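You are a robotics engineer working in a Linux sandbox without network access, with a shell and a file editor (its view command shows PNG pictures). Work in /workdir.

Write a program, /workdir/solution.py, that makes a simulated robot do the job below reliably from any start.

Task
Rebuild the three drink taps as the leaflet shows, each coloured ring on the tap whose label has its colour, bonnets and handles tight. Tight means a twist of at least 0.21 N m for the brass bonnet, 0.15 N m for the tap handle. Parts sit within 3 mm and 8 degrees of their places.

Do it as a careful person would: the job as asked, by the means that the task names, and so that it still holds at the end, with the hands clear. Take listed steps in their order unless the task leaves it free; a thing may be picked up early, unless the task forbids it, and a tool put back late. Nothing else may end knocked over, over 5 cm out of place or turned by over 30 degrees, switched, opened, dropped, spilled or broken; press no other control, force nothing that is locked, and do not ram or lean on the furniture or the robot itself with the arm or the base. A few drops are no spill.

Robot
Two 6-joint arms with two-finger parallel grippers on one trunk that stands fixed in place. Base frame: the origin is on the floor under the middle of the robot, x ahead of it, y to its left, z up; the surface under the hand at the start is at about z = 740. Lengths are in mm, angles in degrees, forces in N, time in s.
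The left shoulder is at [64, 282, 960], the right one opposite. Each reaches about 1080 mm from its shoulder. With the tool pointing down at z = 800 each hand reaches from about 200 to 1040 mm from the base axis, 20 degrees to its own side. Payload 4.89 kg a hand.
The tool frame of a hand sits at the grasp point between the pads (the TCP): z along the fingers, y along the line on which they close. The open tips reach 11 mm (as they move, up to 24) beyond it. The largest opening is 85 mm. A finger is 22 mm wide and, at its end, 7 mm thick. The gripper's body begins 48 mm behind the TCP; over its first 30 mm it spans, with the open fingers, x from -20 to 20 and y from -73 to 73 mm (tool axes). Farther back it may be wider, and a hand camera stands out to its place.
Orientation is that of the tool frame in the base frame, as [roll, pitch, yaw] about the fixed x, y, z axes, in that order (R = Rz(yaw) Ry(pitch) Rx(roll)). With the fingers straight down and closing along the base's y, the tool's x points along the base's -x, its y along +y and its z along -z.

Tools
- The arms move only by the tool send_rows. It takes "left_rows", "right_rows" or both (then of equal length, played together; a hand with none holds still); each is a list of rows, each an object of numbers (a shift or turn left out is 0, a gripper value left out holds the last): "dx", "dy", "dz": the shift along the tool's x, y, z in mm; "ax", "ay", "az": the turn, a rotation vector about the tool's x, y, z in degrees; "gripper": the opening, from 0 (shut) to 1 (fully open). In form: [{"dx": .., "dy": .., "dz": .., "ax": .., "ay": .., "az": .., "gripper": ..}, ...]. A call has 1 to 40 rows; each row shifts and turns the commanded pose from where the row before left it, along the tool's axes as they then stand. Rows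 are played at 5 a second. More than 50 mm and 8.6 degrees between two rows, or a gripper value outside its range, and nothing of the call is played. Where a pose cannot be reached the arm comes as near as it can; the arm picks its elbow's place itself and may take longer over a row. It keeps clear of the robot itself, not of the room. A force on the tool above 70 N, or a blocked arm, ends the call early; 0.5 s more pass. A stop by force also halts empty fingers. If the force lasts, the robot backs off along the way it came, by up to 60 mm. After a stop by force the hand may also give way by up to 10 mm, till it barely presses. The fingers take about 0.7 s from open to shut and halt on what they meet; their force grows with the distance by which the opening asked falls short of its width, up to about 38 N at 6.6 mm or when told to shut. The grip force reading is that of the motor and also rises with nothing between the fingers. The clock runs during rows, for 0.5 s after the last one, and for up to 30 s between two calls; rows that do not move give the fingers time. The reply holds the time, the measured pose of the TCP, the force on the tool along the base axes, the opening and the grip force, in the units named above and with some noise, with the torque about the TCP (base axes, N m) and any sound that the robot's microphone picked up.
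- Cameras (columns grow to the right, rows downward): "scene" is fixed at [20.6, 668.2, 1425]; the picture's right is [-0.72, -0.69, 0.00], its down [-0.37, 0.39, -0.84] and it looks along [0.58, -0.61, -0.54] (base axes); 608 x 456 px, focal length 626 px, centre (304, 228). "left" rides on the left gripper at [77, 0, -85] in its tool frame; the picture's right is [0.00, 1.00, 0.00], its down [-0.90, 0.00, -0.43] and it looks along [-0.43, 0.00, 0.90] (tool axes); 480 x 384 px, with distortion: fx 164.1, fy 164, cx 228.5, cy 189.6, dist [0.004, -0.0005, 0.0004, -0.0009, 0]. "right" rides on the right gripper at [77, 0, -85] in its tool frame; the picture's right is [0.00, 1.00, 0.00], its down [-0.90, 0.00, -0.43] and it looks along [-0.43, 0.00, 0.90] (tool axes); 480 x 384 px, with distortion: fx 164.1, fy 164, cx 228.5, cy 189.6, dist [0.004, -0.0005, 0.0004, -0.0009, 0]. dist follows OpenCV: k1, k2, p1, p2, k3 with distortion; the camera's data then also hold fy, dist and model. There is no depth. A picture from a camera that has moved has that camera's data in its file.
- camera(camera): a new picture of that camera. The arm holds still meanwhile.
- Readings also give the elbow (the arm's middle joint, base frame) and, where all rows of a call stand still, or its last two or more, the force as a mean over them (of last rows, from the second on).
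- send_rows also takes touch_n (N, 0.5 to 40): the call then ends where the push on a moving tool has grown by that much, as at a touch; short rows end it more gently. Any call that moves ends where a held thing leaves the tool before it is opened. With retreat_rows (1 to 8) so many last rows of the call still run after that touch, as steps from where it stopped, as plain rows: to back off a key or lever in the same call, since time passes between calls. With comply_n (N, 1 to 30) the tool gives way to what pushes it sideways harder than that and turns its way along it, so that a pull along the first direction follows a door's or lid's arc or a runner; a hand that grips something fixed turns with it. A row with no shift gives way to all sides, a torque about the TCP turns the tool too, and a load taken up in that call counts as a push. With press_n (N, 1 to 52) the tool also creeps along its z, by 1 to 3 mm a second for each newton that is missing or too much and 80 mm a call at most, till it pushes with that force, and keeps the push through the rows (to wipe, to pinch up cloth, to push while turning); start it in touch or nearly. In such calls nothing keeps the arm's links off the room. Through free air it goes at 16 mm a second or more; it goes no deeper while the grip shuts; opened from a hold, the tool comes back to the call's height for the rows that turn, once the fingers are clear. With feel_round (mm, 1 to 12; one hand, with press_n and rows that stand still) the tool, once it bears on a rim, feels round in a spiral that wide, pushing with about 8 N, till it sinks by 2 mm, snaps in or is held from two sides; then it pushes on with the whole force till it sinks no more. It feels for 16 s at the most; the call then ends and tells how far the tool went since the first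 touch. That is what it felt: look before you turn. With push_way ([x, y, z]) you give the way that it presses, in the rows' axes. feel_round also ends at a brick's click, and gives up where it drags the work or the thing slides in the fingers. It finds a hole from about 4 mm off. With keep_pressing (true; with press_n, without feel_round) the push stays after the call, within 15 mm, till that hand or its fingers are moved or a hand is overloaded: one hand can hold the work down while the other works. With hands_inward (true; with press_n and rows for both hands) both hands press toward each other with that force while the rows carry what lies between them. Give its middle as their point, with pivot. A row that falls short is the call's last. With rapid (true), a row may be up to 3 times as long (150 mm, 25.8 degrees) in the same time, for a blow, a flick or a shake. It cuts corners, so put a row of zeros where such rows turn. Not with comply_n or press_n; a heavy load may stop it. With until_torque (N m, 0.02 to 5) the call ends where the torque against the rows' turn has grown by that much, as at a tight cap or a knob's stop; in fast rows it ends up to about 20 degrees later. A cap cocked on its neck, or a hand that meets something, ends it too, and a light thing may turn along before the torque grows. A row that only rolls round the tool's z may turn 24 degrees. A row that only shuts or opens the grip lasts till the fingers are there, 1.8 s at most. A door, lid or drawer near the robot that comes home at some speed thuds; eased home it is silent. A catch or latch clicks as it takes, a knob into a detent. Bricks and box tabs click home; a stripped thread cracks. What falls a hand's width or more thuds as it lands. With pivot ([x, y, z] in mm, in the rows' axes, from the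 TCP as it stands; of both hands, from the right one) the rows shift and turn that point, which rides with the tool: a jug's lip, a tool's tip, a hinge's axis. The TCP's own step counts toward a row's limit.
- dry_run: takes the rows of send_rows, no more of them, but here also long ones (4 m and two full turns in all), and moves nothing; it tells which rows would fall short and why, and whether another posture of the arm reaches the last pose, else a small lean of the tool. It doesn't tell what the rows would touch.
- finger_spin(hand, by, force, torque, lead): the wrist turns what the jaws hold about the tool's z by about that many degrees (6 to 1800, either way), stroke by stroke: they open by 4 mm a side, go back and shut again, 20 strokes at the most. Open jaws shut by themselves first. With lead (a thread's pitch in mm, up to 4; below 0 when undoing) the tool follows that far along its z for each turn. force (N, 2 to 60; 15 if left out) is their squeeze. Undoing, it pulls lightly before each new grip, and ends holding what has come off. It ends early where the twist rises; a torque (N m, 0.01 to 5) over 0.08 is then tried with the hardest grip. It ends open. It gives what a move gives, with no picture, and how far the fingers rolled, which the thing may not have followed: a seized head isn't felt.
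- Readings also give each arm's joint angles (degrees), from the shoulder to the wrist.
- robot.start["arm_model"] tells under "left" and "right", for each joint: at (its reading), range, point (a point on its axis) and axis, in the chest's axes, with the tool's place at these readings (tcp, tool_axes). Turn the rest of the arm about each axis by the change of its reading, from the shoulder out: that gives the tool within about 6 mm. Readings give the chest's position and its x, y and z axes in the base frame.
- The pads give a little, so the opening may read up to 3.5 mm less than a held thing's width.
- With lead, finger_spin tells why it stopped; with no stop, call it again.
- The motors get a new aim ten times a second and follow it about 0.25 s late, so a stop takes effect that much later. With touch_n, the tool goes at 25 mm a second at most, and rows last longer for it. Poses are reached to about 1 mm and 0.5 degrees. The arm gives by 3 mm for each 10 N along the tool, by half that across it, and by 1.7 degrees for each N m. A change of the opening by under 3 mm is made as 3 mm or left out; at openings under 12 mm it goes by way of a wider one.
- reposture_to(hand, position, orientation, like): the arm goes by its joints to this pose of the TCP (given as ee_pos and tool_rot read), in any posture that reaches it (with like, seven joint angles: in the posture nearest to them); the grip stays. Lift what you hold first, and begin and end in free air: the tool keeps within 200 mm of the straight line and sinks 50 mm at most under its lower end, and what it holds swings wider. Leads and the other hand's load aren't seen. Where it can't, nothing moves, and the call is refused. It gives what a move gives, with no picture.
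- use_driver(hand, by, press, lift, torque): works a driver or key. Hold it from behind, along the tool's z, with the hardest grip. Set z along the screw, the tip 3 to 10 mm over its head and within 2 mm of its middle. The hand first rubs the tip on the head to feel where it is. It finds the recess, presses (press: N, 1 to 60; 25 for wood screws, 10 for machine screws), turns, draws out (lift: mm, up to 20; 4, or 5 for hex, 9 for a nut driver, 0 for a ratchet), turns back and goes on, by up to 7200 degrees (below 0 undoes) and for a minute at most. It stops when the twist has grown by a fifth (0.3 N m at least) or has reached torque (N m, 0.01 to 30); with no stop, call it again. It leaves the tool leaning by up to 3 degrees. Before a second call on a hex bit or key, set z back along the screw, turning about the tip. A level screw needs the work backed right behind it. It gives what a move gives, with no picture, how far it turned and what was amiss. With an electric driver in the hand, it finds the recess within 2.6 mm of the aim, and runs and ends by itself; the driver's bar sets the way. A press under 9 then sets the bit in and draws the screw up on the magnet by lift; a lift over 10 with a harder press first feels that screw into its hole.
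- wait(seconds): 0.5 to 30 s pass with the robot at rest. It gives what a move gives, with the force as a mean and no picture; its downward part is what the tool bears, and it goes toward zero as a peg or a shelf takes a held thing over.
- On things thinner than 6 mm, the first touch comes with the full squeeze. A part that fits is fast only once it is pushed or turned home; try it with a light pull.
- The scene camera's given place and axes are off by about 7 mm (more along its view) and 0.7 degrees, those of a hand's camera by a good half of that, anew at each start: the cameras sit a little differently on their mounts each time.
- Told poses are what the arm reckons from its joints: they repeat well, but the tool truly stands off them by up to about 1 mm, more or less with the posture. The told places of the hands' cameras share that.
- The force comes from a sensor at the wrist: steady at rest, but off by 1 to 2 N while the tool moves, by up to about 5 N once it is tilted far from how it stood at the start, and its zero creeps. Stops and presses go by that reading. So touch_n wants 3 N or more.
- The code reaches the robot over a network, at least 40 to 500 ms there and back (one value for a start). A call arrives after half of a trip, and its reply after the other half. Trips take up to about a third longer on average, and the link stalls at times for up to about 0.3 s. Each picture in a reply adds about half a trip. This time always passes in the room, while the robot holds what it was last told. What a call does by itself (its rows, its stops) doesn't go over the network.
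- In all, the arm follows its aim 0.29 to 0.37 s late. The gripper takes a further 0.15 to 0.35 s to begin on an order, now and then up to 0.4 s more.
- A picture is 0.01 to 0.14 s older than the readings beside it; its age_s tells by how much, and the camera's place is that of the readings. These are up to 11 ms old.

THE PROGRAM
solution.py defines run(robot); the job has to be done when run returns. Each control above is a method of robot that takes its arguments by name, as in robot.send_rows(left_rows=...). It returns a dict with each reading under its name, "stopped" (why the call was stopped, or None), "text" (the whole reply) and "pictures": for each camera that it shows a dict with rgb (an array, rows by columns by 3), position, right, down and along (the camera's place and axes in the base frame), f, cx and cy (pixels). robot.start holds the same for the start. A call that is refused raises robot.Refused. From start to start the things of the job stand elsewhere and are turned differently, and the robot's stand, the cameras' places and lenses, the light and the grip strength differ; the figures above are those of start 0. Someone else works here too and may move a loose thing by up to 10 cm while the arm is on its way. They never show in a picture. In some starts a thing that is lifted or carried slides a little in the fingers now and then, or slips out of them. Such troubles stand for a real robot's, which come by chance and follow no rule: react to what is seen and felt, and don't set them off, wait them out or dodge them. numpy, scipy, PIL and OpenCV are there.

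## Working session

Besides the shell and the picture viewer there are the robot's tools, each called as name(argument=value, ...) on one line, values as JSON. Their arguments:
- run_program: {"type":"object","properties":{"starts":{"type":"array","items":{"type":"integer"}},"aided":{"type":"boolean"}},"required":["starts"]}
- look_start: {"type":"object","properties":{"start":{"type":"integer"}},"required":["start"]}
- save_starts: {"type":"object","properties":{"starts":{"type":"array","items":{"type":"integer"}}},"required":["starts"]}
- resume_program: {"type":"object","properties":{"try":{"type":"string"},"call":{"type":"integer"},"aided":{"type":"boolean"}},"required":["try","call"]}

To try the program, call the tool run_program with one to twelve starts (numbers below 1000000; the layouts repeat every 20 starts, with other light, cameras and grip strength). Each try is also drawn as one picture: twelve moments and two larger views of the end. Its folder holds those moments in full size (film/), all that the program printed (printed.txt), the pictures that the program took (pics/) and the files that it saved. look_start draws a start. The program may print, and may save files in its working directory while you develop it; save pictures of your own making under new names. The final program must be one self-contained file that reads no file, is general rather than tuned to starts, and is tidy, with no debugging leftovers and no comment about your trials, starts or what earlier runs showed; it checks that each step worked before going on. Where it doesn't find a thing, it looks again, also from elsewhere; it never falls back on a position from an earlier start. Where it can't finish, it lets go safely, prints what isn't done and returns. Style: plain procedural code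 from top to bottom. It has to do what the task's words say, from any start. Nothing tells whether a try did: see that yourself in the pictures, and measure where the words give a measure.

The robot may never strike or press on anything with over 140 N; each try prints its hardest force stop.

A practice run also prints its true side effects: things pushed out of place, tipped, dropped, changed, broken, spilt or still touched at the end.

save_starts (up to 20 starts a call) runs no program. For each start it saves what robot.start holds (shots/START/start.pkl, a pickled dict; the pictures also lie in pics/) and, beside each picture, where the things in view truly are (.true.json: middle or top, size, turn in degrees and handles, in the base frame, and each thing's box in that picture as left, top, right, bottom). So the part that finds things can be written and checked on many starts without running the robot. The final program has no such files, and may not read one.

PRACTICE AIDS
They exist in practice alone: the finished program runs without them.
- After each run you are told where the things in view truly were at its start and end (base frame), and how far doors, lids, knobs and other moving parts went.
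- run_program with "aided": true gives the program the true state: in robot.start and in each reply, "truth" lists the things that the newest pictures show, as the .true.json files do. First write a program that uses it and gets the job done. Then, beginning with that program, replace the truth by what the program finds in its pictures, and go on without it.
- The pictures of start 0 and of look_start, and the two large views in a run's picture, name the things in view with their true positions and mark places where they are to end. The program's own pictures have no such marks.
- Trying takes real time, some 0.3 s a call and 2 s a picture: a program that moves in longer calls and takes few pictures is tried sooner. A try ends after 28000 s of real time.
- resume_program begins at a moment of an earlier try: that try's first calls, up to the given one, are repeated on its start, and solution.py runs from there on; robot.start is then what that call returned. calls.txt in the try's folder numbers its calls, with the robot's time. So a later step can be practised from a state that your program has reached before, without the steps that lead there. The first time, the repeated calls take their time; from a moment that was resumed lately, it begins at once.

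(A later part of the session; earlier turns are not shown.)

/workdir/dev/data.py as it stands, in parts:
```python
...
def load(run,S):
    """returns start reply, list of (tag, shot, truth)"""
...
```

```bash
cd /workdir/dev && cat > t45.py <<'E'
import pickle,sys,numpy as np
p=sys.argv[1]; lo,hi=int(sys.argv[2]),int(sys.argv[3])
L=pickle.load(open(p,'rb'))
for i,(n,kw,r) in enumerate(L):
    if n!='send_rows' or not lo<=i<=hi: continue
    tr=r.get('truth') or []; at=np.array(r['left_ee_pos'][:2])
    near=[t for t in tr if np.hypot(*(np.array(t['centre'][:2])-at))<9 and t['name']!='tap head']
    rows=kw.get('left_rows') or [{}]
    print(i,'az%+.0f'%sum(x.get('az',0) for x in rows),'T%+.2f'%r['left_moment'][2],'z%.1f'%r['left_ee_pos'][2],'yaw%.1f'%r['left_tool_rot'][2],' '.join('%s:%.0f@%.0f/t%d'%(t['name'].split()[-1][:3],t['yaw'],t['centre'][2],t['tilt']) for t in sorted(near,key=lambda t:t['name'].split()[-1])), [t['yaw'] for t in tr if t['name']=='tap head'])
E
python t45.py ../runs/052_start526/log.pkl 30 77; echo; python t45.py ../runs/052_start526/log.pkl 145 187;echo; python t45.py ../runs/052_start526/log.pkl 255 300
```

```text
30 az-330 T+0.02 z960.9 yaw-30.4 bon:-72@854/t0 han:-139@928/t0 lev:-109@860/t0 rin:114@872/t0 [-105.0]
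31 az+0 T+0.02 z961.0 yaw-30.4 bon:-72@854/t0 han:-139@928/t1 lev:-109@860/t1 rin:114@872/t0 [-105.0]
32 az+330 T+0.03 z959.7 yaw-0.2 bon:-72@854/t0 han:-108@927/t1 lev:-110@860/t1 rin:114@872/t0 [-105.0]
34 az+0 T+0.02 z959.7 yaw-0.3 bon:-72@854/t0 han:-108@927/t1 lev:-110@860/t1 rin:114@872/t0 [-105.0]
35 az-330 T+0.02 z959.3 yaw-31.0 bon:-72@854/t0 han:-108@927/t1 lev:-110@860/t1 rin:114@872/t0 [-105.0]
36 az+0 T+0.02 z959.4 yaw-31.0 bon:-72@854/t0 han:-108@927/t1 lev:-110@860/t1 rin:114@872/t0 [-105.0]
37 az+330 T+0.05 z958.1 yaw-0.6 bon:-72@854/t0 han:-78@925/t1 lev:-111@860/t1 rin:114@872/t0 [-105.0]
39 az+0 T+0.04 z958.1 yaw-0.6 bon:-72@854/t0 han:-78@926/t1 lev:-111@860/t1 rin:114@872/t0 [-105.0]
40 az-330 T+0.01 z957.8 yaw-30.8 bon:-72@854/t0 han:-78@926/t1 lev:-111@860/t1 rin:114@872/t0 [-105.0]
41 az+0 T+0.02 z958.0 yaw-30.8 bon:-72@854/t0 han:-78@926/t1 lev:-111@860/t1 rin:114@872/t0 [-105.0]
42 az+330 T-0.11 z957.1 yaw22.9 bon:-72@854/t0 han:-24@925/t0 lev:-111@861/t0 rin:114@872/t0 [-105.0]
44 az+4 T+0.12 z957.1 yaw19.9 bon:-72@854/t0 han:-27@925/t0 lev:-111@861/t0 rin:113@872/t0 [-105.0]
45 az+4 T+0.16 z957.1 yaw15.9 bon:-72@854/t0 han:-31@925/t0 lev:-111@861/t0 rin:113@872/t0 [-105.0]
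46 az+4 T+0.18 z957.1 yaw12.0 bon:-72@854/t0 han:-35@925/t0 lev:-112@861/t0 rin:113@872/t0 [-105.0]
47 az+4 T+0.23 z957.1 yaw8.0 bon:-72@854/t0 han:-39@925/t0 lev:-112@861/t0 rin:113@872/t0 [-105.0]
48 az+4 T+0.27 z957.2 yaw4.0 bon:-72@854/t0 han:-43@925/t0 lev:-112@861/t0 rin:113@872/t0 [-105.0]
49 az+4 T+0.31 z957.2 yaw0.0 bon:-72@854/t0 han:-47@925/t0 lev:-113@861/t0 rin:113@872/t0 [-105.0]
51 az+0 T+0.00 z957.2 yaw-0.5 bon:-72@854/t0 han:-47@925/t0 lev:-113@861/t0 rin:113@872/t0 [-105.0]
52 az-329 T+0.01 z957.4 yaw-31.1 bon:-72@854/t0 han:-47@925/t0 lev:-113@861/t0 rin:113@872/t0 [-105.0]
53 az+0 T+0.01 z957.5 yaw-31.1 bon:-72@854/t0 han:-47@925/t0 lev:-113@861/t0 rin:113@872/t0 [-105.0]
54 az+330 T-0.04 z957.5 yaw-32.2 bon:-65@854/t0 han:-48@925/t0 lev:-106@861/t0 rin:120@872/t0 [-105.0]
56 az+4 T+0.06 z957.5 yaw-35.4 bon:-69@854/t0 han:-51@925/t0 lev:-109@861/t0 rin:117@872/t0 [-105.0]
57 az+4 T+0.27 z957.5 yaw-38.9 bon:-72@854/t0 han:-54@925/t0 lev:-113@861/t0 rin:113@872/t0 [-105.0]
58 az+4 T+0.42 z957.4 yaw-42.8 bon:-73@854/t0 han:-58@925/t0 lev:-114@861/t0 rin:112@872/t0 [-105.0]
61 az+0 T+0.26 z957.4 yaw-43.1 bon:-73@854/t0 han:-58@925/t0 lev:-114@861/t0 rin:112@872/t0 [-105.0]
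64 az+3 T+0.47 z957.4 yaw-45.8 bon:-73@854/t0 han:-61@925/t0 lev:-114@861/t0 rin:112@872/t0 [-105.0]
65 az-3 T-0.07 z957.5 yaw-43.6 bon:-71@854/t0 han:-59@925/t0 lev:-112@861/t0 rin:114@872/t0 [-105.0]
66 az-3 T-0.03 z957.5 yaw-40.5 bon:-68@854/t0 han:-56@925/t0 lev:-109@861/t0 rin:117@872/t0 [-105.0]
67 az-3 T-0.03 z957.5 yaw-37.5 bon:-65@854/t0 han:-53@925/t0 lev:-106@861/t0 rin:120@872/t0 [-105.0]
69 az+3 T+0.04 z957.5 yaw-40.5 bon:-68@854/t0 han:-56@925/t0 lev:-109@861/t0 rin:117@872/t0 [-105.0]
70 az+3 T+0.15 z957.5 yaw-43.4 bon:-71@854/t0 han:-59@925/t0 lev:-112@861/t0 rin:114@872/t0 [-105.0]
71 az+3 T+0.40 z957.4 yaw-45.8 bon:-73@854/t0 han:-61@925/t0 lev:-114@861/t0 rin:112@872/t0 [-105.0]
72 az+0 T+0.27 z957.4 yaw-46.0 bon:-73@854/t0 han:-61@925/t0 lev:-114@861/t0 rin:112@872/t0 [-105.0]
73 az-3 T-0.14 z957.4 yaw-43.9 bon:-71@854/t0 han:-59@925/t0 lev:-112@861/t0 rin:114@872/t0 [-105.0]
74 az-3 T-0.06 z957.4 yaw-41.0 bon:-68@854/t0 han:-56@925/t0 lev:-109@861/t0 rin:117@872/t0 [-105.0]
75 az-3 T-0.05 z957.5 yaw-37.9 bon:-65@854/t0 han:-53@925/t0 lev:-106@861/t0 rin:120@872/t0 [-105.0]
76 az+0 T-0.03 z957.5 yaw-37.9 bon:-65@854/t0 han:-53@925/t0 lev:-106@861/t0 rin:120@872/t0 [-105.0]

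146 az+0 T+0.02 z966.9 yaw165.2 bon:21@854/t0 han:-14@929/t1 lev:-106@860/t1 rin:59@872/t0 [-105.0]
148 az+176 T+0.02 z966.4 yaw-11.0 bon:21@854/t0 han:169@929/t1 lev:-109@861/t1 rin:59@872/t0 [-105.0]
150 az+0 T+0.01 z966.4 yaw-11.3 bon:21@854/t0 han:169@929/t1 lev:-109@861/t1 rin:59@872/t0 [-105.0]
151 az-333 T+0.01 z962.0 yaw-37.8 bon:21@854/t0 han:169@929/t1 lev:-109@861/t1 rin:59@872/t0 [-105.0]
152 az+0 T+0.00 z962.1 yaw-37.8 bon:21@854/t0 han:169@929/t1 lev:-109@861/t1 rin:59@872/t0 [-105.0]
153 az+330 T+0.02 z960.7 yaw-8.0 bon:21@854/t0 han:-161@928/t1 lev:-111@861/t1 rin:59@872/t0 [-105.0]
155 az+0 T+0.00 z960.7 yaw-8.2 bon:21@854/t0 han:-161@928/t1 lev:-111@861/t1 rin:59@872/t0 [-105.0]
156 az-330 T+0.01 z961.7 yaw-38.0 bon:21@854/t0 han:-161@928/t1 lev:-111@861/t1 rin:59@872/t0 [-105.0]
157 az+0 T+0.02 z961.9 yaw-38.0 bon:21@854/t0 han:-161@928/t0 lev:-111@861/t1 rin:59@872/t0 [-105.0]
158 az+330 T+0.04 z960.5 yaw-8.0 bon:21@854/t0 han:-131@927/t0 lev:-111@860/t0 rin:59@872/t0 [-105.0]
160 az+0 T+0.02 z960.6 yaw-8.1 bon:21@854/t0 han:-131@927/t0 lev:-111@860/t0 rin:59@872/t0 [-105.0]
161 az-330 T+0.01 z960.2 yaw-38.2 bon:21@854/t0 han:-131@927/t0 lev:-111@860/t0 rin:59@872/t0 [-105.0]
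162 az+0 T+0.02 z960.3 yaw-38.2 bon:21@854/t0 han:-131@927/t0 lev:-111@860/t0 rin:59@872/t0 [-105.0]
163 az+330 T+0.04 z959.1 yaw-8.6 bon:21@854/t0 han:-101@925/t0 lev:-111@860/t0 rin:59@872/t0 [-105.0]
165 az+0 T+0.01 z958.1 yaw-8.2 bon:21@854/t0 han:-101@925/t0 lev:-111@860/t0 rin:59@872/t0 [-105.0]
166 az-330 T+0.02 z960.1 yaw-37.8 bon:21@854/t0 han:-101@925/t0 lev:-111@860/t0 rin:59@872/t0 [-105.0]
167 az+0 T+0.04 z960.3 yaw-37.8 bon:21@854/t0 han:-101@925/t0 lev:-111@860/t0 rin:59@872/t0 [-105.0]
168 az+330 T-0.17 z959.3 yaw23.5 bon:21@854/t0 han:-40@925/t0 lev:-112@861/t0 rin:59@872/t0 [-105.0]
170 az+4 T+0.25 z959.3 yaw21.5 bon:21@854/t0 han:-42@925/t0 lev:-112@861/t0 rin:59@872/t0 [-105.0]
171 az+4 T+0.29 z959.3 yaw17.5 bon:21@854/t0 han:-46@925/t0 lev:-112@861/t0 rin:59@872/t0 [-105.0]
172 az+4 T+0.32 z959.3 yaw13.5 bon:21@854/t0 han:-50@925/t0 lev:-113@861/t0 rin:59@872/t0 [-105.0]
173 az+4 T+0.35 z959.3 yaw9.5 bon:21@854/t0 han:-54@925/t0 lev:-113@861/t0 rin:59@872/t0 [-105.0]
176 az+0 T+0.24 z959.3 yaw9.3 bon:21@854/t0 han:-54@925/t0 lev:-113@861/t0 rin:59@872/t0 [-105.0]
179 az+0 T+0.01 z959.3 yaw9.1 bon:21@854/t0 han:-54@925/t0 lev:-114@861/t0 rin:59@872/t0 [-105.0]
180 az-313 T+0.00 z959.2 yaw-38.2 bon:21@854/t0 han:-54@925/t0 lev:-114@861/t0 rin:59@872/t0 [-105.0]
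181 az+0 T+0.00 z959.4 yaw-38.3 bon:21@854/t0 han:-54@925/t0 lev:-113@861/t0 rin:59@872/t0 [-105.0]
182 az+3 T+0.36 z959.4 yaw-40.6 bon:21@854/t0 han:-56@925/t0 lev:-114@861/t0 rin:59@872/t0 [-105.0]
183 az-3 T-0.25 z959.4 yaw-38.8 bon:21@854/t0 han:-54@925/t0 lev:-114@861/t0 rin:59@872/t0 [-105.0]
184 az-3 T-0.25 z959.4 yaw-35.7 bon:21@854/t0 han:-51@925/t0 lev:-113@861/t0 rin:59@872/t0 [-105.0]
185 az-3 T-0.24 z959.4 yaw-33.0 bon:21@854/t0 han:-49@925/t0 lev:-113@861/t0 rin:59@872/t0 [-105.0]
187 az+3 T+0.27 z959.4 yaw-34.7 bon:21@854/t0 han:-50@925/t0 lev:-113@861/t0 rin:59@872/t0 [-105.0]

257 az-0 T+0.03 z982.1 yaw165.4 bon:107@854/t0 han:-14@944/t1 lev:-106@860/t2 rin:-130@872/t0 [-105.0]
258 az+0 T+0.03 z967.4 yaw165.0 bon:107@854/t0 han:-15@929/t0 lev:-105@860/t0 rin:-130@872/t0 [-106.0]
260 az+176 T+0.06 z966.9 yaw-10.9 bon:107@854/t0 han:170@929/t1 lev:-107@861/t1 rin:-130@872/t0 [-106.0]
262 az+0 T+0.03 z965.5 yaw-11.0 bon:107@854/t0 han:170@929/t1 lev:-107@861/t1 rin:-130@872/t0 [-106.0]
263 az-326 T+0.04 z962.5 yaw-45.2 bon:107@854/t0 han:170@929/t1 lev:-107@861/t1 rin:-130@872/t0 [-106.0]
264 az+0 T+0.05 z962.7 yaw-45.2 bon:107@854/t0 han:170@929/t0 lev:-107@861/t0 rin:-130@872/t0 [-106.0]
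265 az+330 T+0.05 z961.5 yaw-15.1 bon:107@854/t0 han:-160@928/t0 lev:-108@861/t0 rin:-130@872/t0 [-106.0]
267 az+0 T+0.02 z961.7 yaw-15.2 bon:107@854/t0 han:-160@928/t0 lev:-108@861/t0 rin:-130@872/t0 [-106.0]
268 az-330 T+0.03 z961.3 yaw-44.9 bon:107@854/t0 han:-160@928/t0 lev:-108@861/t0 rin:-130@872/t0 [-106.0]
269 az+0 T+0.04 z961.5 yaw-44.9 bon:107@854/t0 han:-160@928/t0 lev:-108@861/t0 rin:-130@872/t0 [-106.0]
270 az+330 T+0.05 z960.0 yaw-14.5 bon:107@854/t0 han:-130@927/t0 lev:-109@860/t0 rin:-130@872/t0 [-106.0]
272 az+0 T+0.02 z960.1 yaw-14.6 bon:107@854/t0 han:-130@927/t1 lev:-109@860/t1 rin:-130@872/t0 [-106.0]
273 az-330 T+0.03 z960.1 yaw-45.4 bon:107@854/t0 han:-130@927/t1 lev:-109@860/t1 rin:-130@872/t0 [-106.0]
274 az+0 T+0.04 z960.3 yaw-45.4 bon:107@854/t0 han:-130@927/t1 lev:-108@860/t1 rin:-130@872/t0 [-106.0]
275 az+330 T+0.05 z959.2 yaw-15.1 bon:107@854/t0 han:-100@925/t1 lev:-109@860/t1 rin:-130@872/t0 [-106.0]
277 az+0 T+0.03 z959.2 yaw-15.1 bon:107@854/t0 han:-100@925/t1 lev:-109@860/t1 rin:-130@872/t0 [-106.0]
278 az-330 T+0.02 z958.9 yaw-45.1 bon:107@854/t0 han:-100@925/t1 lev:-109@860/t1 rin:-130@872/t0 [-106.0]
279 az+0 T+0.02 z959.0 yaw-45.1 bon:107@854/t0 han:-100@925/t1 lev:-109@860/t1 rin:-130@872/t0 [-106.0]
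280 az+330 T-0.08 z958.1 yaw21.2 bon:107@854/t0 han:-33@925/t0 lev:-109@861/t0 rin:-130@872/t0 [-106.0]
282 az+4 T+0.17 z958.1 yaw19.4 bon:107@854/t0 han:-35@925/t0 lev:-109@861/t0 rin:-130@872/t0 [-106.0]
283 az+4 T+0.20 z958.1 yaw15.6 bon:107@854/t0 han:-39@925/t0 lev:-109@861/t0 rin:-130@872/t0 [-106.0]
284 az+4 T+0.23 z958.1 yaw11.8 bon:107@854/t0 han:-42@925/t0 lev:-109@861/t0 rin:-130@872/t0 [-106.0]
285 az+4 T+0.28 z958.1 yaw7.8 bon:107@854/t0 han:-46@925/t0 lev:-109@861/t0 rin:-130@872/t0 [-106.0]
286 az+4 T+0.30 z958.1 yaw4.0 bon:107@854/t0 han:-50@925/t0 lev:-109@861/t0 rin:-130@872/t0 [-106.0]
287 az+4 T+0.35 z958.1 yaw-0.2 bon:107@854/t0 han:-54@925/t0 lev:-108@861/t0 rin:-130@872/t0 [-106.0]
290 az+0 T+0.25 z958.1 yaw-0.4 bon:107@854/t0 han:-55@925/t0 lev:-108@861/t0 rin:-130@872/t0 [-106.0]
293 az+0 T+0.04 z958.2 yaw-1.0 bon:107@854/t0 han:-55@925/t0 lev:-108@861/t0 rin:-130@872/t0 [-106.0]
294 az-315 T+0.03 z957.8 yaw-45.5 bon:107@854/t0 han:-55@925/t0 lev:-108@861/t0 rin:-130@872/t0 [-106.0]
295 az+0 T+0.06 z958.0 yaw-45.4 bon:107@854/t0 han:-55@925/t0 lev:-108@861/t0 rin:-130@872/t0 [-106.0]
296 az+3 T+0.38 z958.0 yaw-47.8 bon:107@854/t0 han:-57@925/t0 lev:-108@861/t0 rin:-130@872/t0 [-106.0]
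297 az-3 T-0.21 z958.0 yaw-45.8 bon:107@854/t0 han:-55@925/t0 lev:-107@861/t0 rin:-130@872/t0 [-106.0]
298 az-3 T-0.18 z958.0 yaw-42.9 bon:107@854/t0 han:-52@925/t0 lev:-107@861/t0 rin:-130@872/t0 [-106.0]
299 az-3 T-0.16 z958.0 yaw-39.8 bon:107@854/t0 han:-49@925/t0 lev:-106@861/t0 rin:-130@872/t0 [-106.0]
```

```bash
cd /workdir/dev && cat > t46.py <<'E'
# bonnet yaw and torque during its own tightening and during the handle's
import pickle,glob,numpy as np
w=lambda a:(a+180)%360-180
out=[]
for p in sorted(glob.glob('/workdir/runs/03[3-7]*/log.pkl')+glob.glob('/workdir/runs/04[56]*/log.pkl')):
    calls=[(n,kw,r) for n,kw,r in pickle.load(open(p,'rb'))[1:] if n=='send_rows' and r.get('truth')]
    if not any(kw.get('left_rows')==[{'az':-8.0},{},{}] for n,kw,r in calls): continue
    taps=[[] for _ in range(3)]; head=None
    for n,kw,r in calls:
        tr=r['truth']; h=[t for t in tr if t['name']=='tap head']
        if h: head=h[0]
        if head is None or not kw.get('left_rows'): continue
        a=np.radians(head['yaw']); ex=np.array([np.cos(a),np.sin(a)]); tcp=np.array(r['left_ee_pos'])
        near={t['name'].split()[-1]:t for t in tr if np.hypot(*(np.array(t['centre'][:2])-tcp[:2]))<6 and t['name']!='tap head' and t['centre'][2]>840}
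        if np.hypot(*(tcp[:2]-head['centre'][:2]))>110 or not near: continue
        i=int(round(np.dot(tcp[:2]-head['centre'][:2],ex)/90))+1
        g=lambda k:w(near[k]['yaw']-head['yaw']) if k in near else np.nan
        taps[i].append(dict(t=r['time_s'],az=sum(x.get('az',0) for x in kw['left_rows']),T=r['left_moment'][2],z=tcp[2],yaw=r['left_tool_rot'][2],wd=r['left_width'],bon=g('bonnet'),han=g('handle'),lev=g('lever'),rin=g('ring'),bus=g('bush'),stop=r['stopped'],F=r['left_contact_force'],M=r['left_moment'],text=None))
    for i,T in enumerate(taps): out.append((p[14:26],i,T))
pickle.dump(out,open('taps.pkl','wb'))
E
timeout 570 python t46.py; cat > t47.py <<'E'
import pickle,numpy as np
w=lambda a:(a+180)%360-180
for run,i,T in pickle.load(open('taps.pkl','rb')):
    nb=[k for k,c in enumerate(T) if c['az']==4 and c['z']<900]; bk=[k for k,c in enumerate(T) if c['az']==-8]
    if not nb or not bk: continue
    e=nb[-1]; b=bk[-1]; ref=T[e]['bon']
    s=' '.join('%.2f@%.0f'%(c['T'],w(c['bon']-ref)) for c in T[e-5:e+3])
    pre=[c for c in T[e+1:b] if c['z']>940 and np.isfinite(c['bon'])]
    print(run[-3:],i,s,'| handle: first %.0f'%w(pre[0]['bon']-ref),'max %.0f'%max(w(c['bon']-ref) for c in pre),'last %.2f@%.0f'%(T[b-1]['T'],w(T[b-1]['bon']-ref)),'back %.2f@%.0f'%(T[b]['T'],w(T[b]['bon']-ref)))
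E
python t47.py
```

```text
215 0 0.04@-108 -0.35@1 0.20@1 0.07@1 0.36@0 0.55@0 0.01@0 -0.02@0 | handle: first 0 max 0 last 0.35@0 back -0.22@0
215 1 0.01@-110 -0.01@14 0.06@10 0.15@7 0.29@3 0.51@0 0.02@0 0.00@0 | handle: first 0 max 0 last 0.37@-1 back -0.03@6
215 2 0.31@1 0.26@1 0.19@1 0.10@1 -0.03@1 0.40@0 0.04@0 0.00@0 | handle: first 0 max 1 last 0.34@1 back -0.20@1
216 0 0.00@-89 -0.02@-89 -0.04@-89 -0.35@4 0.39@2 0.55@0 -0.01@0 0.00@0 | handle: first 0 max 0 last 0.35@0 back -0.22@0
216 1 -0.02@16 0.03@13 0.08@9 0.17@5 0.33@2 0.52@0 0.00@0 -0.02@0 | handle: first 0 max 1 last 0.32@0 back -0.04@8
216 2 -0.01@-107 -0.05@-107 -0.60@1 0.05@1 0.47@0 0.46@0 -0.01@0 -0.01@0 | handle: first 0 max 0 last 0.32@0 back -0.19@0
217 0 -0.01@-87 0.00@-87 -0.01@-87 -0.55@0 0.44@2 0.48@0 -0.01@0 -0.01@0 | handle: first 0 max 0 last 0.33@0 back -0.19@0
217 1 -0.01@-110 -0.01@-110 -0.50@1 0.31@1 0.34@0 0.38@0 0.01@0 -0.01@0 | handle: first 0 max 0 last 0.31@0 back -0.20@0
217 2 0.02@18 0.03@14 0.03@10 0.08@6 0.29@3 0.47@0 -0.01@0 -0.03@0 | handle: first 0 max 4 last 0.35@-2 back -0.23@-2
218 0 0.29@0 0.31@0 0.24@0 0.28@0 0.28@0 0.44@0 0.01@0 0.00@0 | handle: first 0 max 0 last 0.37@-1 back 0.00@7
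218 1 0.30@1 0.32@1 0.21@1 0.14@1 0.02@1 0.43@0 0.02@0 -0.01@0 | handle: first 0 max 1 last 0.39@0 back -0.17@0
218 2 -0.01@17 0.03@12 0.00@9 0.19@5 0.36@2 0.39@0 0.01@0 0.02@0 | handle: first 0 max 0 last 0.36@0 back 0.02@6
219 0 0.00@-86 -0.02@-86 -0.45@0 0.06@1 0.42@0 0.49@0 0.01@0 0.00@0 | handle: first 0 max 0 last 0.33@0 back -0.18@0
219 1 -0.02@16 0.06@12 0.16@8 0.29@5 0.47@2 0.56@0 -0.02@0 0.00@0 | handle: first 0 max 0 last 0.35@0 back -0.13@0
219 2 0.32@0 0.26@0 0.27@0 0.18@0 0.26@0 0.49@0 0.01@0 0.03@0 | handle: first 0 max 0 last 0.39@0 back -0.23@0
220 0 0.31@1 0.23@1 0.14@1 0.10@1 0.23@1 0.47@0 -0.01@0 -0.04@0 | handle: first 1 max 1 last 0.31@0 back -0.17@0
220 1 0.24@1 0.13@1 0.13@1 -0.09@1 0.27@1 0.55@0 -0.01@0 -0.02@0 | handle: first 0 max 0 last 0.33@-1 back -0.04@6
220 2 0.29@0 0.26@0 0.21@0 0.20@0 0.25@0 0.39@0 0.00@0 -0.04@0 | handle: first -1 max -1 last 0.38@-1 back -0.23@-1
221 0 -0.03@162 0.00@162 0.01@162 -0.42@1 0.54@1 0.47@0 0.03@0 0.02@0 | handle: first 0 max 0 last 0.38@0 back -0.21@0
221 1 0.27@0 0.25@0 0.22@0 0.15@0 0.27@0 0.38@0 0.01@0 0.00@0 | handle: first 0 max 0 last 0.36@0 back -0.19@0
221 2 -0.01@166 0.01@166 -0.52@1 -0.01@1 0.35@1 0.51@0 0.00@0 -0.01@0 | handle: first 0 max 1 last 0.34@1 back -0.17@1
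222 0 -0.01@-132 0.00@-132 0.02@-133 -0.20@1 0.37@1 0.48@0 -0.01@0 -0.02@0 | handle: first 0 max 0 last 0.33@0 back -0.21@0
222 1 -0.01@-133 -0.01@-133 0.00@-133 -0.04@2 0.46@0 0.39@0 -0.01@0 -0.02@0 | handle: first 0 max 0 last 0.36@0 back -0.24@0
222 2 -0.03@16 0.04@12 0.07@8 0.16@5 0.41@2 0.47@0 0.00@0 -0.02@0 | handle: first 0 max 0 last 0.36@0 back -0.05@6
223 0 0.00@13 0.01@13 -0.46@0 0.30@0 0.24@0 0.40@0 0.01@0 -0.01@0 | handle: first 1 max 1 last 0.32@0 back -0.18@0
223 1 0.01@-43 0.00@-43 0.03@-42 -0.53@0 0.42@0 0.41@0 0.01@0 -0.01@0 | handle: first 0 max 1 last 0.32@0 back -0.17@0
223 2 -0.01@8 -0.01@8 -0.02@8 -0.36@1 0.30@2 0.47@0 -0.01@-1 -0.02@-1 | handle: first -1 max 0 last 0.31@-1 back -0.20@-1
224 0 0.03@17 0.08@13 0.14@9 0.24@5 0.38@2 0.42@0 -0.01@0 -0.02@0 | handle: first 0 max 0 last 0.34@0 back -0.20@0
224 1 0.00@98 0.01@98 -0.16@7 0.22@5 0.35@2 0.61@0 0.01@0 -0.01@0 | handle: first 0 max 0 last 0.34@0 back -0.01@7
224 2 0.23@0 0.25@0 0.22@0 0.15@0 0.16@0 0.41@0 -0.01@0 -0.01@0 | handle: first 0 max 0 last 0.37@0 back -0.13@0
225 0 0.27@1 0.29@0 0.24@0 0.20@0 0.21@0 0.39@0 0.00@0 -0.01@0 | handle: first 0 max 0 last 0.38@0 back 0.00@7
225 1 0.26@0 0.25@0 0.24@0 0.22@0 0.23@0 0.38@0 0.00@0 0.00@0 | handle: first 0 max 0 last 0.36@0 back -0.19@0
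225 2 -0.01@-110 -0.01@-110 -0.02@-110 -0.14@6 0.28@3 0.43@0 -0.01@0 -0.03@0 | handle: first 0 max 0 last 0.41@-2 back 0.00@5
226 0 0.03@16 0.03@13 0.08@9 0.22@5 0.37@2 0.45@0 0.00@0 -0.01@0 | handle: first 0 max 4 last 0.42@-1 back -0.03@6
226 1 0.00@-112 0.00@-112 0.00@-112 -0.37@2 0.43@1 0.44@0 0.00@-1 -0.01@-1 | handle: first -1 max 16 last 0.43@-1 back -0.03@6
226 2 0.00@-110 0.01@-110 -0.01@-110 -0.30@3 0.29@3 0.47@0 0.01@0 0.00@0 | handle: first 0 max 1 last 0.34@0 back -0.01@7
229 0 0.00@15 0.05@11 0.09@7 0.27@4 0.37@2 0.47@0 0.00@0 -0.01@0 | handle: first 0 max 5 last 0.32@-1 back -0.04@7
229 1 -0.01@-110 -0.03@-110 -0.06@8 0.13@5 0.27@2 0.39@0 -0.02@0 -0.03@0 | handle: first 0 max 0 last 0.33@-2 back -0.05@6
229 2 -0.01@-102 -0.01@-102 0.01@-102 -0.56@0 0.28@0 0.43@0 -0.01@0 -0.03@0 | handle: first 0 max 0 last 0.36@0 back -0.28@0
214 0 0.02@11 0.10@7 0.10@4 0.43@1 0.36@0 0.51@0 -0.01@0 -0.01@0 | handle: first 0 max 0 last 0.32@0 back -0.04@7
214 1 -0.05@17 0.03@13 0.08@9 0.26@6 0.44@2 0.55@0 0.00@0 -0.01@0 | handle: first 0 max 0 last 0.39@0 back -0.22@0
214 2 0.00@163 -0.38@1 0.22@1 0.02@1 0.45@1 0.41@0 0.01@0 -0.02@0 | handle: first 0 max 0 last 0.35@0 back -0.22@0
227 0 0.03@16 0.04@12 0.09@8 0.20@5 0.49@2 0.40@0 0.00@0 -0.01@0 | handle: first 1 max 1 last 0.37@0 back -0.21@0
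227 1 0.02@-131 0.01@-131 0.00@-131 -0.38@2 0.45@2 0.41@0 0.01@0 -0.02@0 | handle: first 0 max 1 last 0.43@0 back -0.19@0
227 2 0.00@-131 0.02@-131 0.01@-131 -0.50@0 0.35@0 0.50@0 0.01@0 0.02@0 | handle: first 0 max 0 last 0.36@-1 back -0.18@-1
228 0 0.23@5 0.18@4 0.17@4 0.22@4 0.38@2 0.42@0 -0.02@0 -0.02@0 | handle: first 0 max 0 last 0.34@-1 back -0.03@6
228 1 0.31@0 0.26@0 0.21@0 0.18@0 0.02@0 0.43@0 -0.01@0 -0.02@0 | handle: first 0 max 0 last 0.32@-1 back -0.01@6
228 2 -0.01@142 -0.02@142 -0.51@0 0.29@0 0.37@0 0.40@0 0.00@0 -0.02@0 | handle: first 0 max 0 last 0.35@0 back -0.21@0
230 0 0.05@8 0.19@4 0.20@3 0.28@2 0.34@0 0.43@0 0.00@0 -0.01@0 | handle: first 0 max 0 last 0.34@-1 back -0.03@6
230 1 0.33@1 0.22@1 0.09@1 0.29@1 0.26@1 0.43@0 -0.01@0 -0.01@0 | handle: first 0 max 0 last 0.34@0 back -0.22@0
230 2 0.22@2 0.09@2 0.16@2 0.32@2 0.34@1 0.44@0 -0.01@0 -0.01@0 | handle: first 0 max 0 last 0.35@0 back -0.23@0
231 0 0.37@1 0.27@1 0.14@1 0.29@0 0.27@0 0.41@0 0.03@0 0.00@0 | handle: first 0 max 0 last 0.37@0 back -0.15@0
231 1 0.21@1 0.27@1 0.20@1 0.00@1 0.13@1 0.55@0 0.01@0 0.02@0 | handle: first 0 max 1 last 0.40@0 back -0.20@0
231 2 0.05@-111 0.02@-111 0.01@-111 -0.31@0 0.37@0 0.41@0 0.04@0 0.03@0 | handle: first 0 max 0 last 0.37@0 back -0.13@0
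232 0 0.02@12 0.02@12 -0.29@4 0.37@5 0.08@2 0.67@0 0.00@0 0.00@0 | handle: first -1 max -1 last 0.38@-1 back -0.22@-1
232 1 0.00@11 -0.09@11 0.06@8 0.15@5 0.51@2 0.70@0 0.01@0 0.00@0 | handle: first 0 max 0 last 0.33@0 back -0.24@0
232 2 0.00@13 -0.01@13 -0.13@10 0.14@7 0.41@3 0.63@0 0.00@0 -0.01@0 | handle: first 0 max 0 last 0.33@0 back -0.20@0
233 0 0.03@14 0.04@10 0.06@6 0.26@4 0.37@2 0.48@0 -0.01@0 -0.02@0 | handle: first 0 max 0 last 0.34@0 back -0.17@0
233 1 -0.01@-107 -0.39@1 0.22@1 0.28@1 0.35@0 0.39@0 0.01@0 -0.02@0 | handle: first 0 max 0 last 0.37@0 back -0.03@7
233 2 0.27@2 0.21@2 0.12@2 0.29@1 0.27@1 0.46@0 0.00@-1 0.00@-1 | handle: first -1 max 3 last 0.36@-11 back -0.01@-4
234 0 0.21@1 0.06@1 0.06@1 0.13@1 0.09@1 0.41@0 -0.02@0 -0.02@0 | handle: first 0 max 0 last 0.29@0 back -0.22@0
234 1 -0.01@162 -0.02@162 -0.04@162 -0.41@2 0.36@2 0.61@0 -0.03@-1 -0.04@-1 | handle: first -1 max -1 last 0.31@-1 back -0.23@0
234 2 -0.08@13 -0.04@9 0.16@6 0.28@3 0.32@1 0.36@0 -0.03@0 -0.04@0 | handle: first 0 max 0 last 0.30@0 back -0.27@0
247 0 0.00@15 0.06@13 0.06@9 0.14@6 0.35@2 0.49@0 0.02@0 -0.01@0 | handle: first 0 max 0 last 0.36@-1 back -0.18@-1
247 1 0.02@-132 0.00@-132 0.03@-132 -0.45@2 0.28@2 0.47@0 0.01@0 0.00@0 | handle: first 0 max 0 last 0.35@0 back -0.01@7
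247 2 0.01@-130 0.00@-130 0.02@-130 -0.34@2 0.58@1 0.42@0 0.01@0 -0.01@0 | handle: first 0 max 1 last 0.33@0 back -0.19@0
248 0 0.05@17 0.05@13 0.11@9 0.11@5 0.41@2 0.62@0 0.01@0 -0.02@0 | handle: first 0 max 0 last 0.37@0 back -0.04@7
248 1 0.02@15 0.06@11 -0.33@5 0.28@4 0.41@2 0.42@0 0.02@0 -0.01@0 | handle: first 0 max 0 last 0.35@0 back -0.17@0
248 2 0.00@143 0.00@143 0.01@143 -0.43@0 0.40@0 0.47@0 0.01@0 -0.01@0 | handle: first 0 max 0 last 0.35@0 back -0.20@0
253 0 -0.01@-111 -0.02@11 0.08@8 0.22@5 0.32@2 0.45@0 0.00@0 -0.01@0 | handle: first 0 max 0 last 0.36@-1 back -0.02@6
253 1 0.23@1 0.15@1 0.21@0 0.26@0 0.33@0 0.44@0 0.01@0 0.00@0 | handle: first 0 max 0 last 0.34@-1 back -0.17@-1
253 2 0.03@17 -0.04@13 0.00@9 0.20@5 0.29@2 0.51@0 -0.01@0 0.00@0 | handle: first 0 max 0 last 0.35@-1 back -0.02@7
254 0 -0.01@166 -0.01@166 -0.57@0 -0.07@0 0.41@0 0.60@0 -0.01@-1 -0.03@-1 | handle: first 0 max 0 last 0.36@0 back -0.20@0
254 1 0.04@15 -0.03@12 -0.03@8 0.14@4 0.33@2 0.53@0 -0.01@0 -0.03@0 | handle: first 0 max 12 last 0.32@-2 back -0.04@6
254 2 -0.03@161 -0.05@14 0.03@11 0.11@7 0.30@3 0.38@0 -0.02@0 -0.02@0 | handle: first 0 max 0 last 0.31@-1 back -0.19@-1
304 0 -0.01@98 -0.05@11 0.12@8 0.28@5 0.36@2 0.52@0 0.00@0 -0.02@0 | handle: first 0 max 0 last 0.36@0 back -0.18@0
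304 1 -0.01@97 0.00@97 -0.17@8 0.20@5 0.34@2 0.56@0 0.01@0 -0.01@0 | handle: first 0 max 0 last 0.38@-1 back -0.22@0
304 2 -0.01@98 -0.02@13 0.09@10 0.19@6 0.49@3 0.55@0 0.01@0 0.00@0 | handle: first 0 max 0 last 0.35@0 back -0.21@0
309 0 0.00@15 0.00@11 0.06@7 0.13@4 0.25@3 0.38@0 -0.05@0 -0.03@0 | handle: first 0 max 13 last 0.32@-2 back -0.03@5
309 1 -0.04@-111 -0.07@13 0.02@9 0.15@6 0.32@2 0.44@0 -0.01@0 -0.02@0 | handle: first 0 max 0 last 0.33@-1 back -0.04@6
309 2 -0.04@-109 -0.07@-109 -0.15@8 0.17@5 0.35@2 0.44@0 -0.03@0 -0.03@0 | handle: first 0 max 0 last 0.32@0 back -0.21@0
311 0 0.08@0 0.15@0 0.14@0 0.03@0 -0.01@0 0.48@0 0.02@0 0.00@0 | handle: first 0 max 1 last 0.34@1 back -0.16@1
311 1 0.04@-88 0.01@-88 0.01@-88 -0.36@0 0.38@0 0.46@0 0.02@-1 0.00@-1 | handle: first -1 max 0 last 0.34@0 back -0.16@0
311 2 0.24@0 0.18@0 0.19@0 0.16@0 0.39@0 0.42@0 0.02@0 0.01@0 | handle: first 0 max 0 last 0.37@-1 back -0.18@-1
517 0 0.00@-64 -0.01@-64 -0.51@1 0.22@1 0.38@0 0.48@0 0.00@0 -0.02@0 | handle: first 0 max 0 last 0.36@0 back -0.20@0
517 1 0.00@-96 -0.03@-96 -0.29@4 0.20@4 0.38@1 0.41@0 0.00@0 0.01@0 | handle: first 0 max 10 last 0.35@0 back -0.04@7
517 2 0.38@1 0.33@1 0.19@1 0.28@1 0.37@0 0.49@0 0.01@0 0.01@0 | handle: first 0 max 0 last 0.37@-1 back -0.23@-1
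517 0 0.02@-85 -0.01@-85 0.00@-85 -0.61@0 0.32@0 0.49@0 0.01@0 -0.03@0 | handle: first 0 max 0 last 0.38@0 back -0.20@0
517 1 0.01@-110 0.00@-110 -0.02@-110 -0.34@0 0.38@0 0.39@0 -0.01@0 -0.02@0 | handle: first 0 max 0 last 0.35@0 back -0.19@0
517 2 0.28@1 0.26@1 0.29@1 0.29@1 0.34@0 0.48@0 0.04@0 -0.01@0 | handle: first 0 max 0 last 0.37@0 back -0.03@7
526 0 0.06@16 0.05@12 0.09@8 0.20@5 0.33@3 0.49@0 0.02@0 0.00@0 | handle: first 0 max 0 last 0.42@-1 back -0.11@-1
526 1 0.01@-106 0.03@-105 -0.47@1 0.29@1 0.33@1 0.52@0 0.02@0 -0.02@0 | handle: first 0 max 0 last 0.36@0 back -0.22@0
526 2 0.29@1 0.21@0 0.16@0 -0.12@1 0.36@0 0.54@0 0.00@-1 -0.01@-1 | handle: first -1 max -1 last 0.36@-1 back -0.15@-1
```

```bash
cd /workdir/dev && cat > t48.py <<'E'
import pickle,numpy as np
np.set_printoptions(suppress=True,linewidth=200,precision=2)
w=lambda a:(a+180)%360-180
B=[];H=[]
for run,i,T in pickle.load(open('taps.pkl','rb')):
    res={}
    for kind,sel,key in (('b',lambda c:c['z']<900 and abs(c['wd']-30)<3,'bon'),('h',lambda c:c['z']>940 and abs(c['wd']-28)<3,'han')):
        tot=0; first=None; pts=[]
        for k,c in enumerate(T):
            if k and sel(c) and abs(c['az'])>3.5 and c['az']!=-8:
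                d=-w(c['yaw']-T[k-1]['yaw'])
                if abs(c['az'])>10 and c['az']>0 and d<-40: d+=360
                elif c['az']>10 and not c['stop'] and abs(d-c['az'])>100: d+=360
                if c['az']<0 and d>0: d-=360
                tot+=d
                if first is None: first=T[k-1][key]
                if c['az']==4: pts.append((tot,c['T']))
        if pts: res[kind]=(first,pts)
    if len(res)==2:
        b,h=res['b'],res['h']
        tb=next((t for t,q in b[1] if q>0.2),np.nan)
        th=h[1][-1][0]-h[1][-1][1]/0.008
        B.append((b[0],tb)); H.append((h[0],th,h[1][-1][0]))
B=np.array(B);H=np.array(H)
print('bonnet start yaw, total'); print(B[np.argsort(B[:,1])].round().astype(int).T)
print('handle start yaw, ramp foot, end'); print(H[np.argsort(H[:,1])].round().astype(int).T)
E
python t48.py; grep -n "THREAD\|def tighten\|def nudge\|def screw_down" ../src/*.py; sed -n '/^def regrip/,/^def lever_is_home/p;/^def screw_down/,/^def mount/p' ../src/f_fit.py; cat sub.py; grep -rn "finger_spin" ../src_v*/ *.py | head
```

```text
bonnet start yaw, total
[[                 136                   43                  141                  165                  139                 -162                  -79                 -176                   50
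                    -5                  -97                   15                   70                 -102                  166                  136                 -144                 -165
                   -62                  166                   -8                   65                 -133                  135                   37                  165                 -150
                   134                   28                  138                  105                  100                  -82                    2                   13                   -3
                   119                   28                   77 -9223372036854775808                  153                  153                   75                 -150                   14
                    12                 -105                 -140                   10                  118                  -59                   57                   55                   92
                    55                   94                   95                   80                   79                  120                  166                  119                  -50
                   -60                  -13                  -44                 -166                 -148                    1                  146                   80                   40
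                    83                 -150                  -44                 -105                  152                  -91                  -44                   14                  -15
                   -26                  165                  120                   80                  -89                   39                 -135                  164                  134
                    22                   53                  -14]
 [                 727                  731                 1079                 1080                 1082                 1083                 1083                 1083                 1083
                  1083                 1084                 1084                 1084                 1085                 1085                 1085                 1086                 1086
                  1086                 1086                 1086                 1087                 1087                 1087                 1087                 1087                 1087
                  1088                 1088                 1088                 1088                 1088                 1088                 1088                 1088                 1089
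                  1089                 1089                 1089                 1089                 1089                 1089                 1090                 1091                 1091
                  1091                 1091                 1092                 1092                 1092                 1093                 1094                 1094                 1094
                  1094                 1094                 1094                 1095                 1095                 1096                 1096                 1097                 1097
                  1097                 1098                 1098                 1098                 1099                 1099                 1099                 1100                 1100
                  1100                 1100                 1100                 1101                 1101                 1102                 1102                 1102                 1102
                  1102                 1103                 1104                 1104                 1105                 1107                 1108                 1109                 1110
                  1113                 1118                 1127]]
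handle start yaw, ramp foot, end
[[-9223372036854775808 -9223372036854775808 -9223372036854775808 -9223372036854775808 -9223372036854775808 -9223372036854775808 -9223372036854775808 -9223372036854775808 -9223372036854775808
  -9223372036854775808 -9223372036854775808 -9223372036854775808 -9223372036854775808 -9223372036854775808 -9223372036854775808 -9223372036854775808 -9223372036854775808 -9223372036854775808
  -9223372036854775808 -9223372036854775808 -9223372036854775808 -9223372036854775808 -9223372036854775808 -9223372036854775808 -9223372036854775808 -9223372036854775808 -9223372036854775808
  -9223372036854775808 -9223372036854775808 -9223372036854775808 -9223372036854775808 -9223372036854775808 -9223372036854775808 -9223372036854775808 -9223372036854775808 -9223372036854775808
  -9223372036854775808 -9223372036854775808 -9223372036854775808 -9223372036854775808 -9223372036854775808 -9223372036854775808 -9223372036854775808 -9223372036854775808 -9223372036854775808
  -9223372036854775808 -9223372036854775808 -9223372036854775808 -9223372036854775808 -9223372036854775808 -9223372036854775808 -9223372036854775808 -9223372036854775808 -9223372036854775808
  -9223372036854775808 -9223372036854775808 -9223372036854775808 -9223372036854775808 -9223372036854775808 -9223372036854775808 -9223372036854775808 -9223372036854775808 -9223372036854775808
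  -9223372036854775808 -9223372036854775808 -9223372036854775808 -9223372036854775808 -9223372036854775808 -9223372036854775808 -9223372036854775808 -9223372036854775808 -9223372036854775808
  -9223372036854775808 -9223372036854775808 -9223372036854775808 -9223372036854775808 -9223372036854775808 -9223372036854775808 -9223372036854775808 -9223372036854775808 -9223372036854775808
  -9223372036854775808 -9223372036854775808 -9223372036854775808 -9223372036854775808 -9223372036854775808 -9223372036854775808 -9223372036854775808 -9223372036854775808 -9223372036854775808
  -9223372036854775808 -9223372036854775808 -9223372036854775808]
 [                1077                 1429                 1431                 1432                 1432                 1433                 1433                 1434                 1435
                  1435                 1435                 1436                 1438                 1439                 1439                 1439                 1439                 1439
                  1440                 1440                 1440                 1440                 1441                 1441                 1442                 1442                 1442
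                  1442                 1442                 1443                 1443                 1443                 1444                 1444                 1445                 1445
                  1445                 1446                 1446                 1446                 1446                 1447                 1448                 1448                 1448
                  1450                 1450                 1450                 1451                 1451                 1455                 1459                 1791                 1792
                  1793                 1794                 1796                 1797                 1797                 1797                 1797                 1798                 1798
                  1799                 1799                 1799                 1799                 1800                 1800                 1800                 1800                 1801
                  1801                 1801                 1802                 1803                 1803                 1804                 1804                 1804                 1804
                  1804                 1805                 1805                 1805                 1805                 1806                 1806                 1806                 1806
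                  1806                 1808                 1809]
 [                1120                 1476                 1474                 1486                 1477                 1476                 1478                 1479                 1486
                  1481                 1480                 1485                 1484                 1482                 1485                 1484                 1478                 1483
                  1485                 1481                 1484                 1480                 1488                 1486                 1485                 1478                 1483
                  1487                 1492                 1489                 1484                 1489                 1486                 1484                 1486                 1493
                  1487                 1485                 1491                 1490                 1489                 1486                 1490                 1488                 1493
                  1493                 1490                 1492                 1488                 1491                 1499                 1499                 1838                 1844
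                  1845                 1840                 1838                 1839                 1851                 1842                 1841                 1838                 1843
                  1846                 1843                 1846                 1838                 1847                 1843                 1843                 1842                 1850
                  1846                 1850                 1844                 1845                 1848                 1845                 1850                 1850                 1852
                  1847                 1847                 1845                 1848                 1849                 1849                 1845                 1850                 1846
                  1846                 1855                 1854]]
../src/a_motion.py:75:THREAD = {'bonnet': dict(hold=871, turn=720, enough=0.27, firm=0.38),
../src/f_fit.py:99:def nudge(angle):
../src/f_fit.py:106:def tighten(thread, index):
../src/f_fit.py:158:def screw_down(kind, index):
../src/f_fit.py:160:    thread, turned = THREAD[kind], 0.0
../src/f_fit.py:210:    fast = screw_down(kind, index) if kind in THREAD else kind != 'lever' or find_slot(index)
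def regrip(kind, index, z):
    """Opens the jaws, winds the wrist back as far as it goes and takes hold of the part on a tap."""
    xy = tap_at(index)
    grip('left', HOLD[kind]['opening'])
    move('left', (*xy, z), heading('left', xy) + WRIST_LIMIT - 2, settle=True)
    world['zero'] = reading('left', 'moment')[2]
    return seize('left', kind)


def turn_left_over(index):
    return arms['left']['yaw'] - (heading('left', tap_at(index)) - WRIST_LIMIT + 2)


def nudge(angle):
    """Turns the held part a little; returns the torque with which it then resists being tightened."""
    send('left', [{'az': angle}, {}, {}])
    set_belief('left', arms['left']['p'], measured('left')[1])
    return reading('left', 'moment')[2] - world['zero']


def tighten(thread, index):
    """Turns on in small steps while the twist grows. True when it is firm, or stays high while the pads slip."""
    twists = []
    while turn_left_over(index) > 8:
        twists.append(nudge(4.0))
        high = sum(twist > thread['enough'] for twist in twists)
        if high > 10 or (high > 1 and twists[-1] > thread['firm']):
            log('curve', np.array(twists))  #D
            return True
        if len(twists) > 3 and max(twists[-4:]) < 0.06:
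            break
    log('curve on', np.array(twists))  #D
    return False


def lever_is_home(index):
def screw_down(kind, index):
    """Turns a bonnet or a handle down its thread and tightens it. What binds before the thread's end is backed off."""
    thread, turned = THREAD[kind], 0.0
    for _ in range(18):
        start, count = arms['left']['yaw'], int(turn_left_over(index) / 22)
        stopped = count > 0 and pressing([{'az': 22.0}] * count, 3, until_torque=0.12)
        log('stroke', count, measured('left')[0] - [*tap_at(index), 0], round(arms['left']['yaw']), reading('left', 'contact_force'), (stopped or '')[:40])  #D
        pulled = np.hypot(*(measured('left')[0][:2] - tap_at(index))) > DRIFT
        if stopped and not pulled:
            if turned + start - arms['left']['yaw'] < thread['turn']:
                log('ODD binds')  #D
                pressing([{'az': -22.0}] * max(1, int((start - arms['left']['yaw']) / 22)), 3)
            elif tighten(thread, index):
                log('turned', round(turned + start - arms['left']['yaw']))  #D
                if kind == 'handle':
                    # The lever has twisted in its slot; this takes it back toward straight.
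                    log('back', round(nudge(-8.0), 2))  #R nudge(-8.0)
                return True
        turned += start - arms['left']['yaw']
        z = min(height(), thread['hold'])
        if pulled:
            log('ODD pulled')  #D
            find_tap_again(kind, index)
        if (pulled or turn_left_over(index) < 60) and not regrip(kind, index, z):
            break
    return False


def mount(kind, index):
def sub(p,old,new,n=1):
    p='/workdir/src/'+p; s=open(p).read(); assert s.count(old)==n,(p,old,s.count(old)); open(p,'w').write(s.replace(old,new))
def between(p,a,b,new):
    p='/workdir/src/'+p; s=open(p).read(); i=s.index(a); j=s.index(b,i) if b else len(s); open(p,'w').write(s[:i]+new+s[j:])
e5.py:20:    call('finger_spin',hand='left',by=360,force=20,torque=0.3,lead=1.5); tr('spun')
e5.py:21:    call('finger_spin',hand='left',by=1080,force=20,torque=0.3,lead=1.5); tr('spun')
e6.py:23:        call('finger_spin',hand='left',by=360,force=20,torque=0.3,lead=1.5); tr('spun')
e6.py:29:        call('finger_spin',hand='left',by=360,force=20,torque=0.22,lead=1.25); tr('spun')
e7.py:20:    call('finger_spin',hand='left',by=360,force=20,torque=0.3,lead=1.5); tr('spun')/workdir/dev/t48.py:25: RuntimeWarning: invalid value encountered in cast
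  print('bonnet start yaw, total'); print(B[np.argsort(B[:,1])].round().astype(int).T)
/workdir/dev/t48.py:26: RuntimeWarning: invalid value encountered in cast
  print('handle start yaw, ramp foot, end'); print(H[np.argsort(H[:,1])].round().astype(int).T)
```

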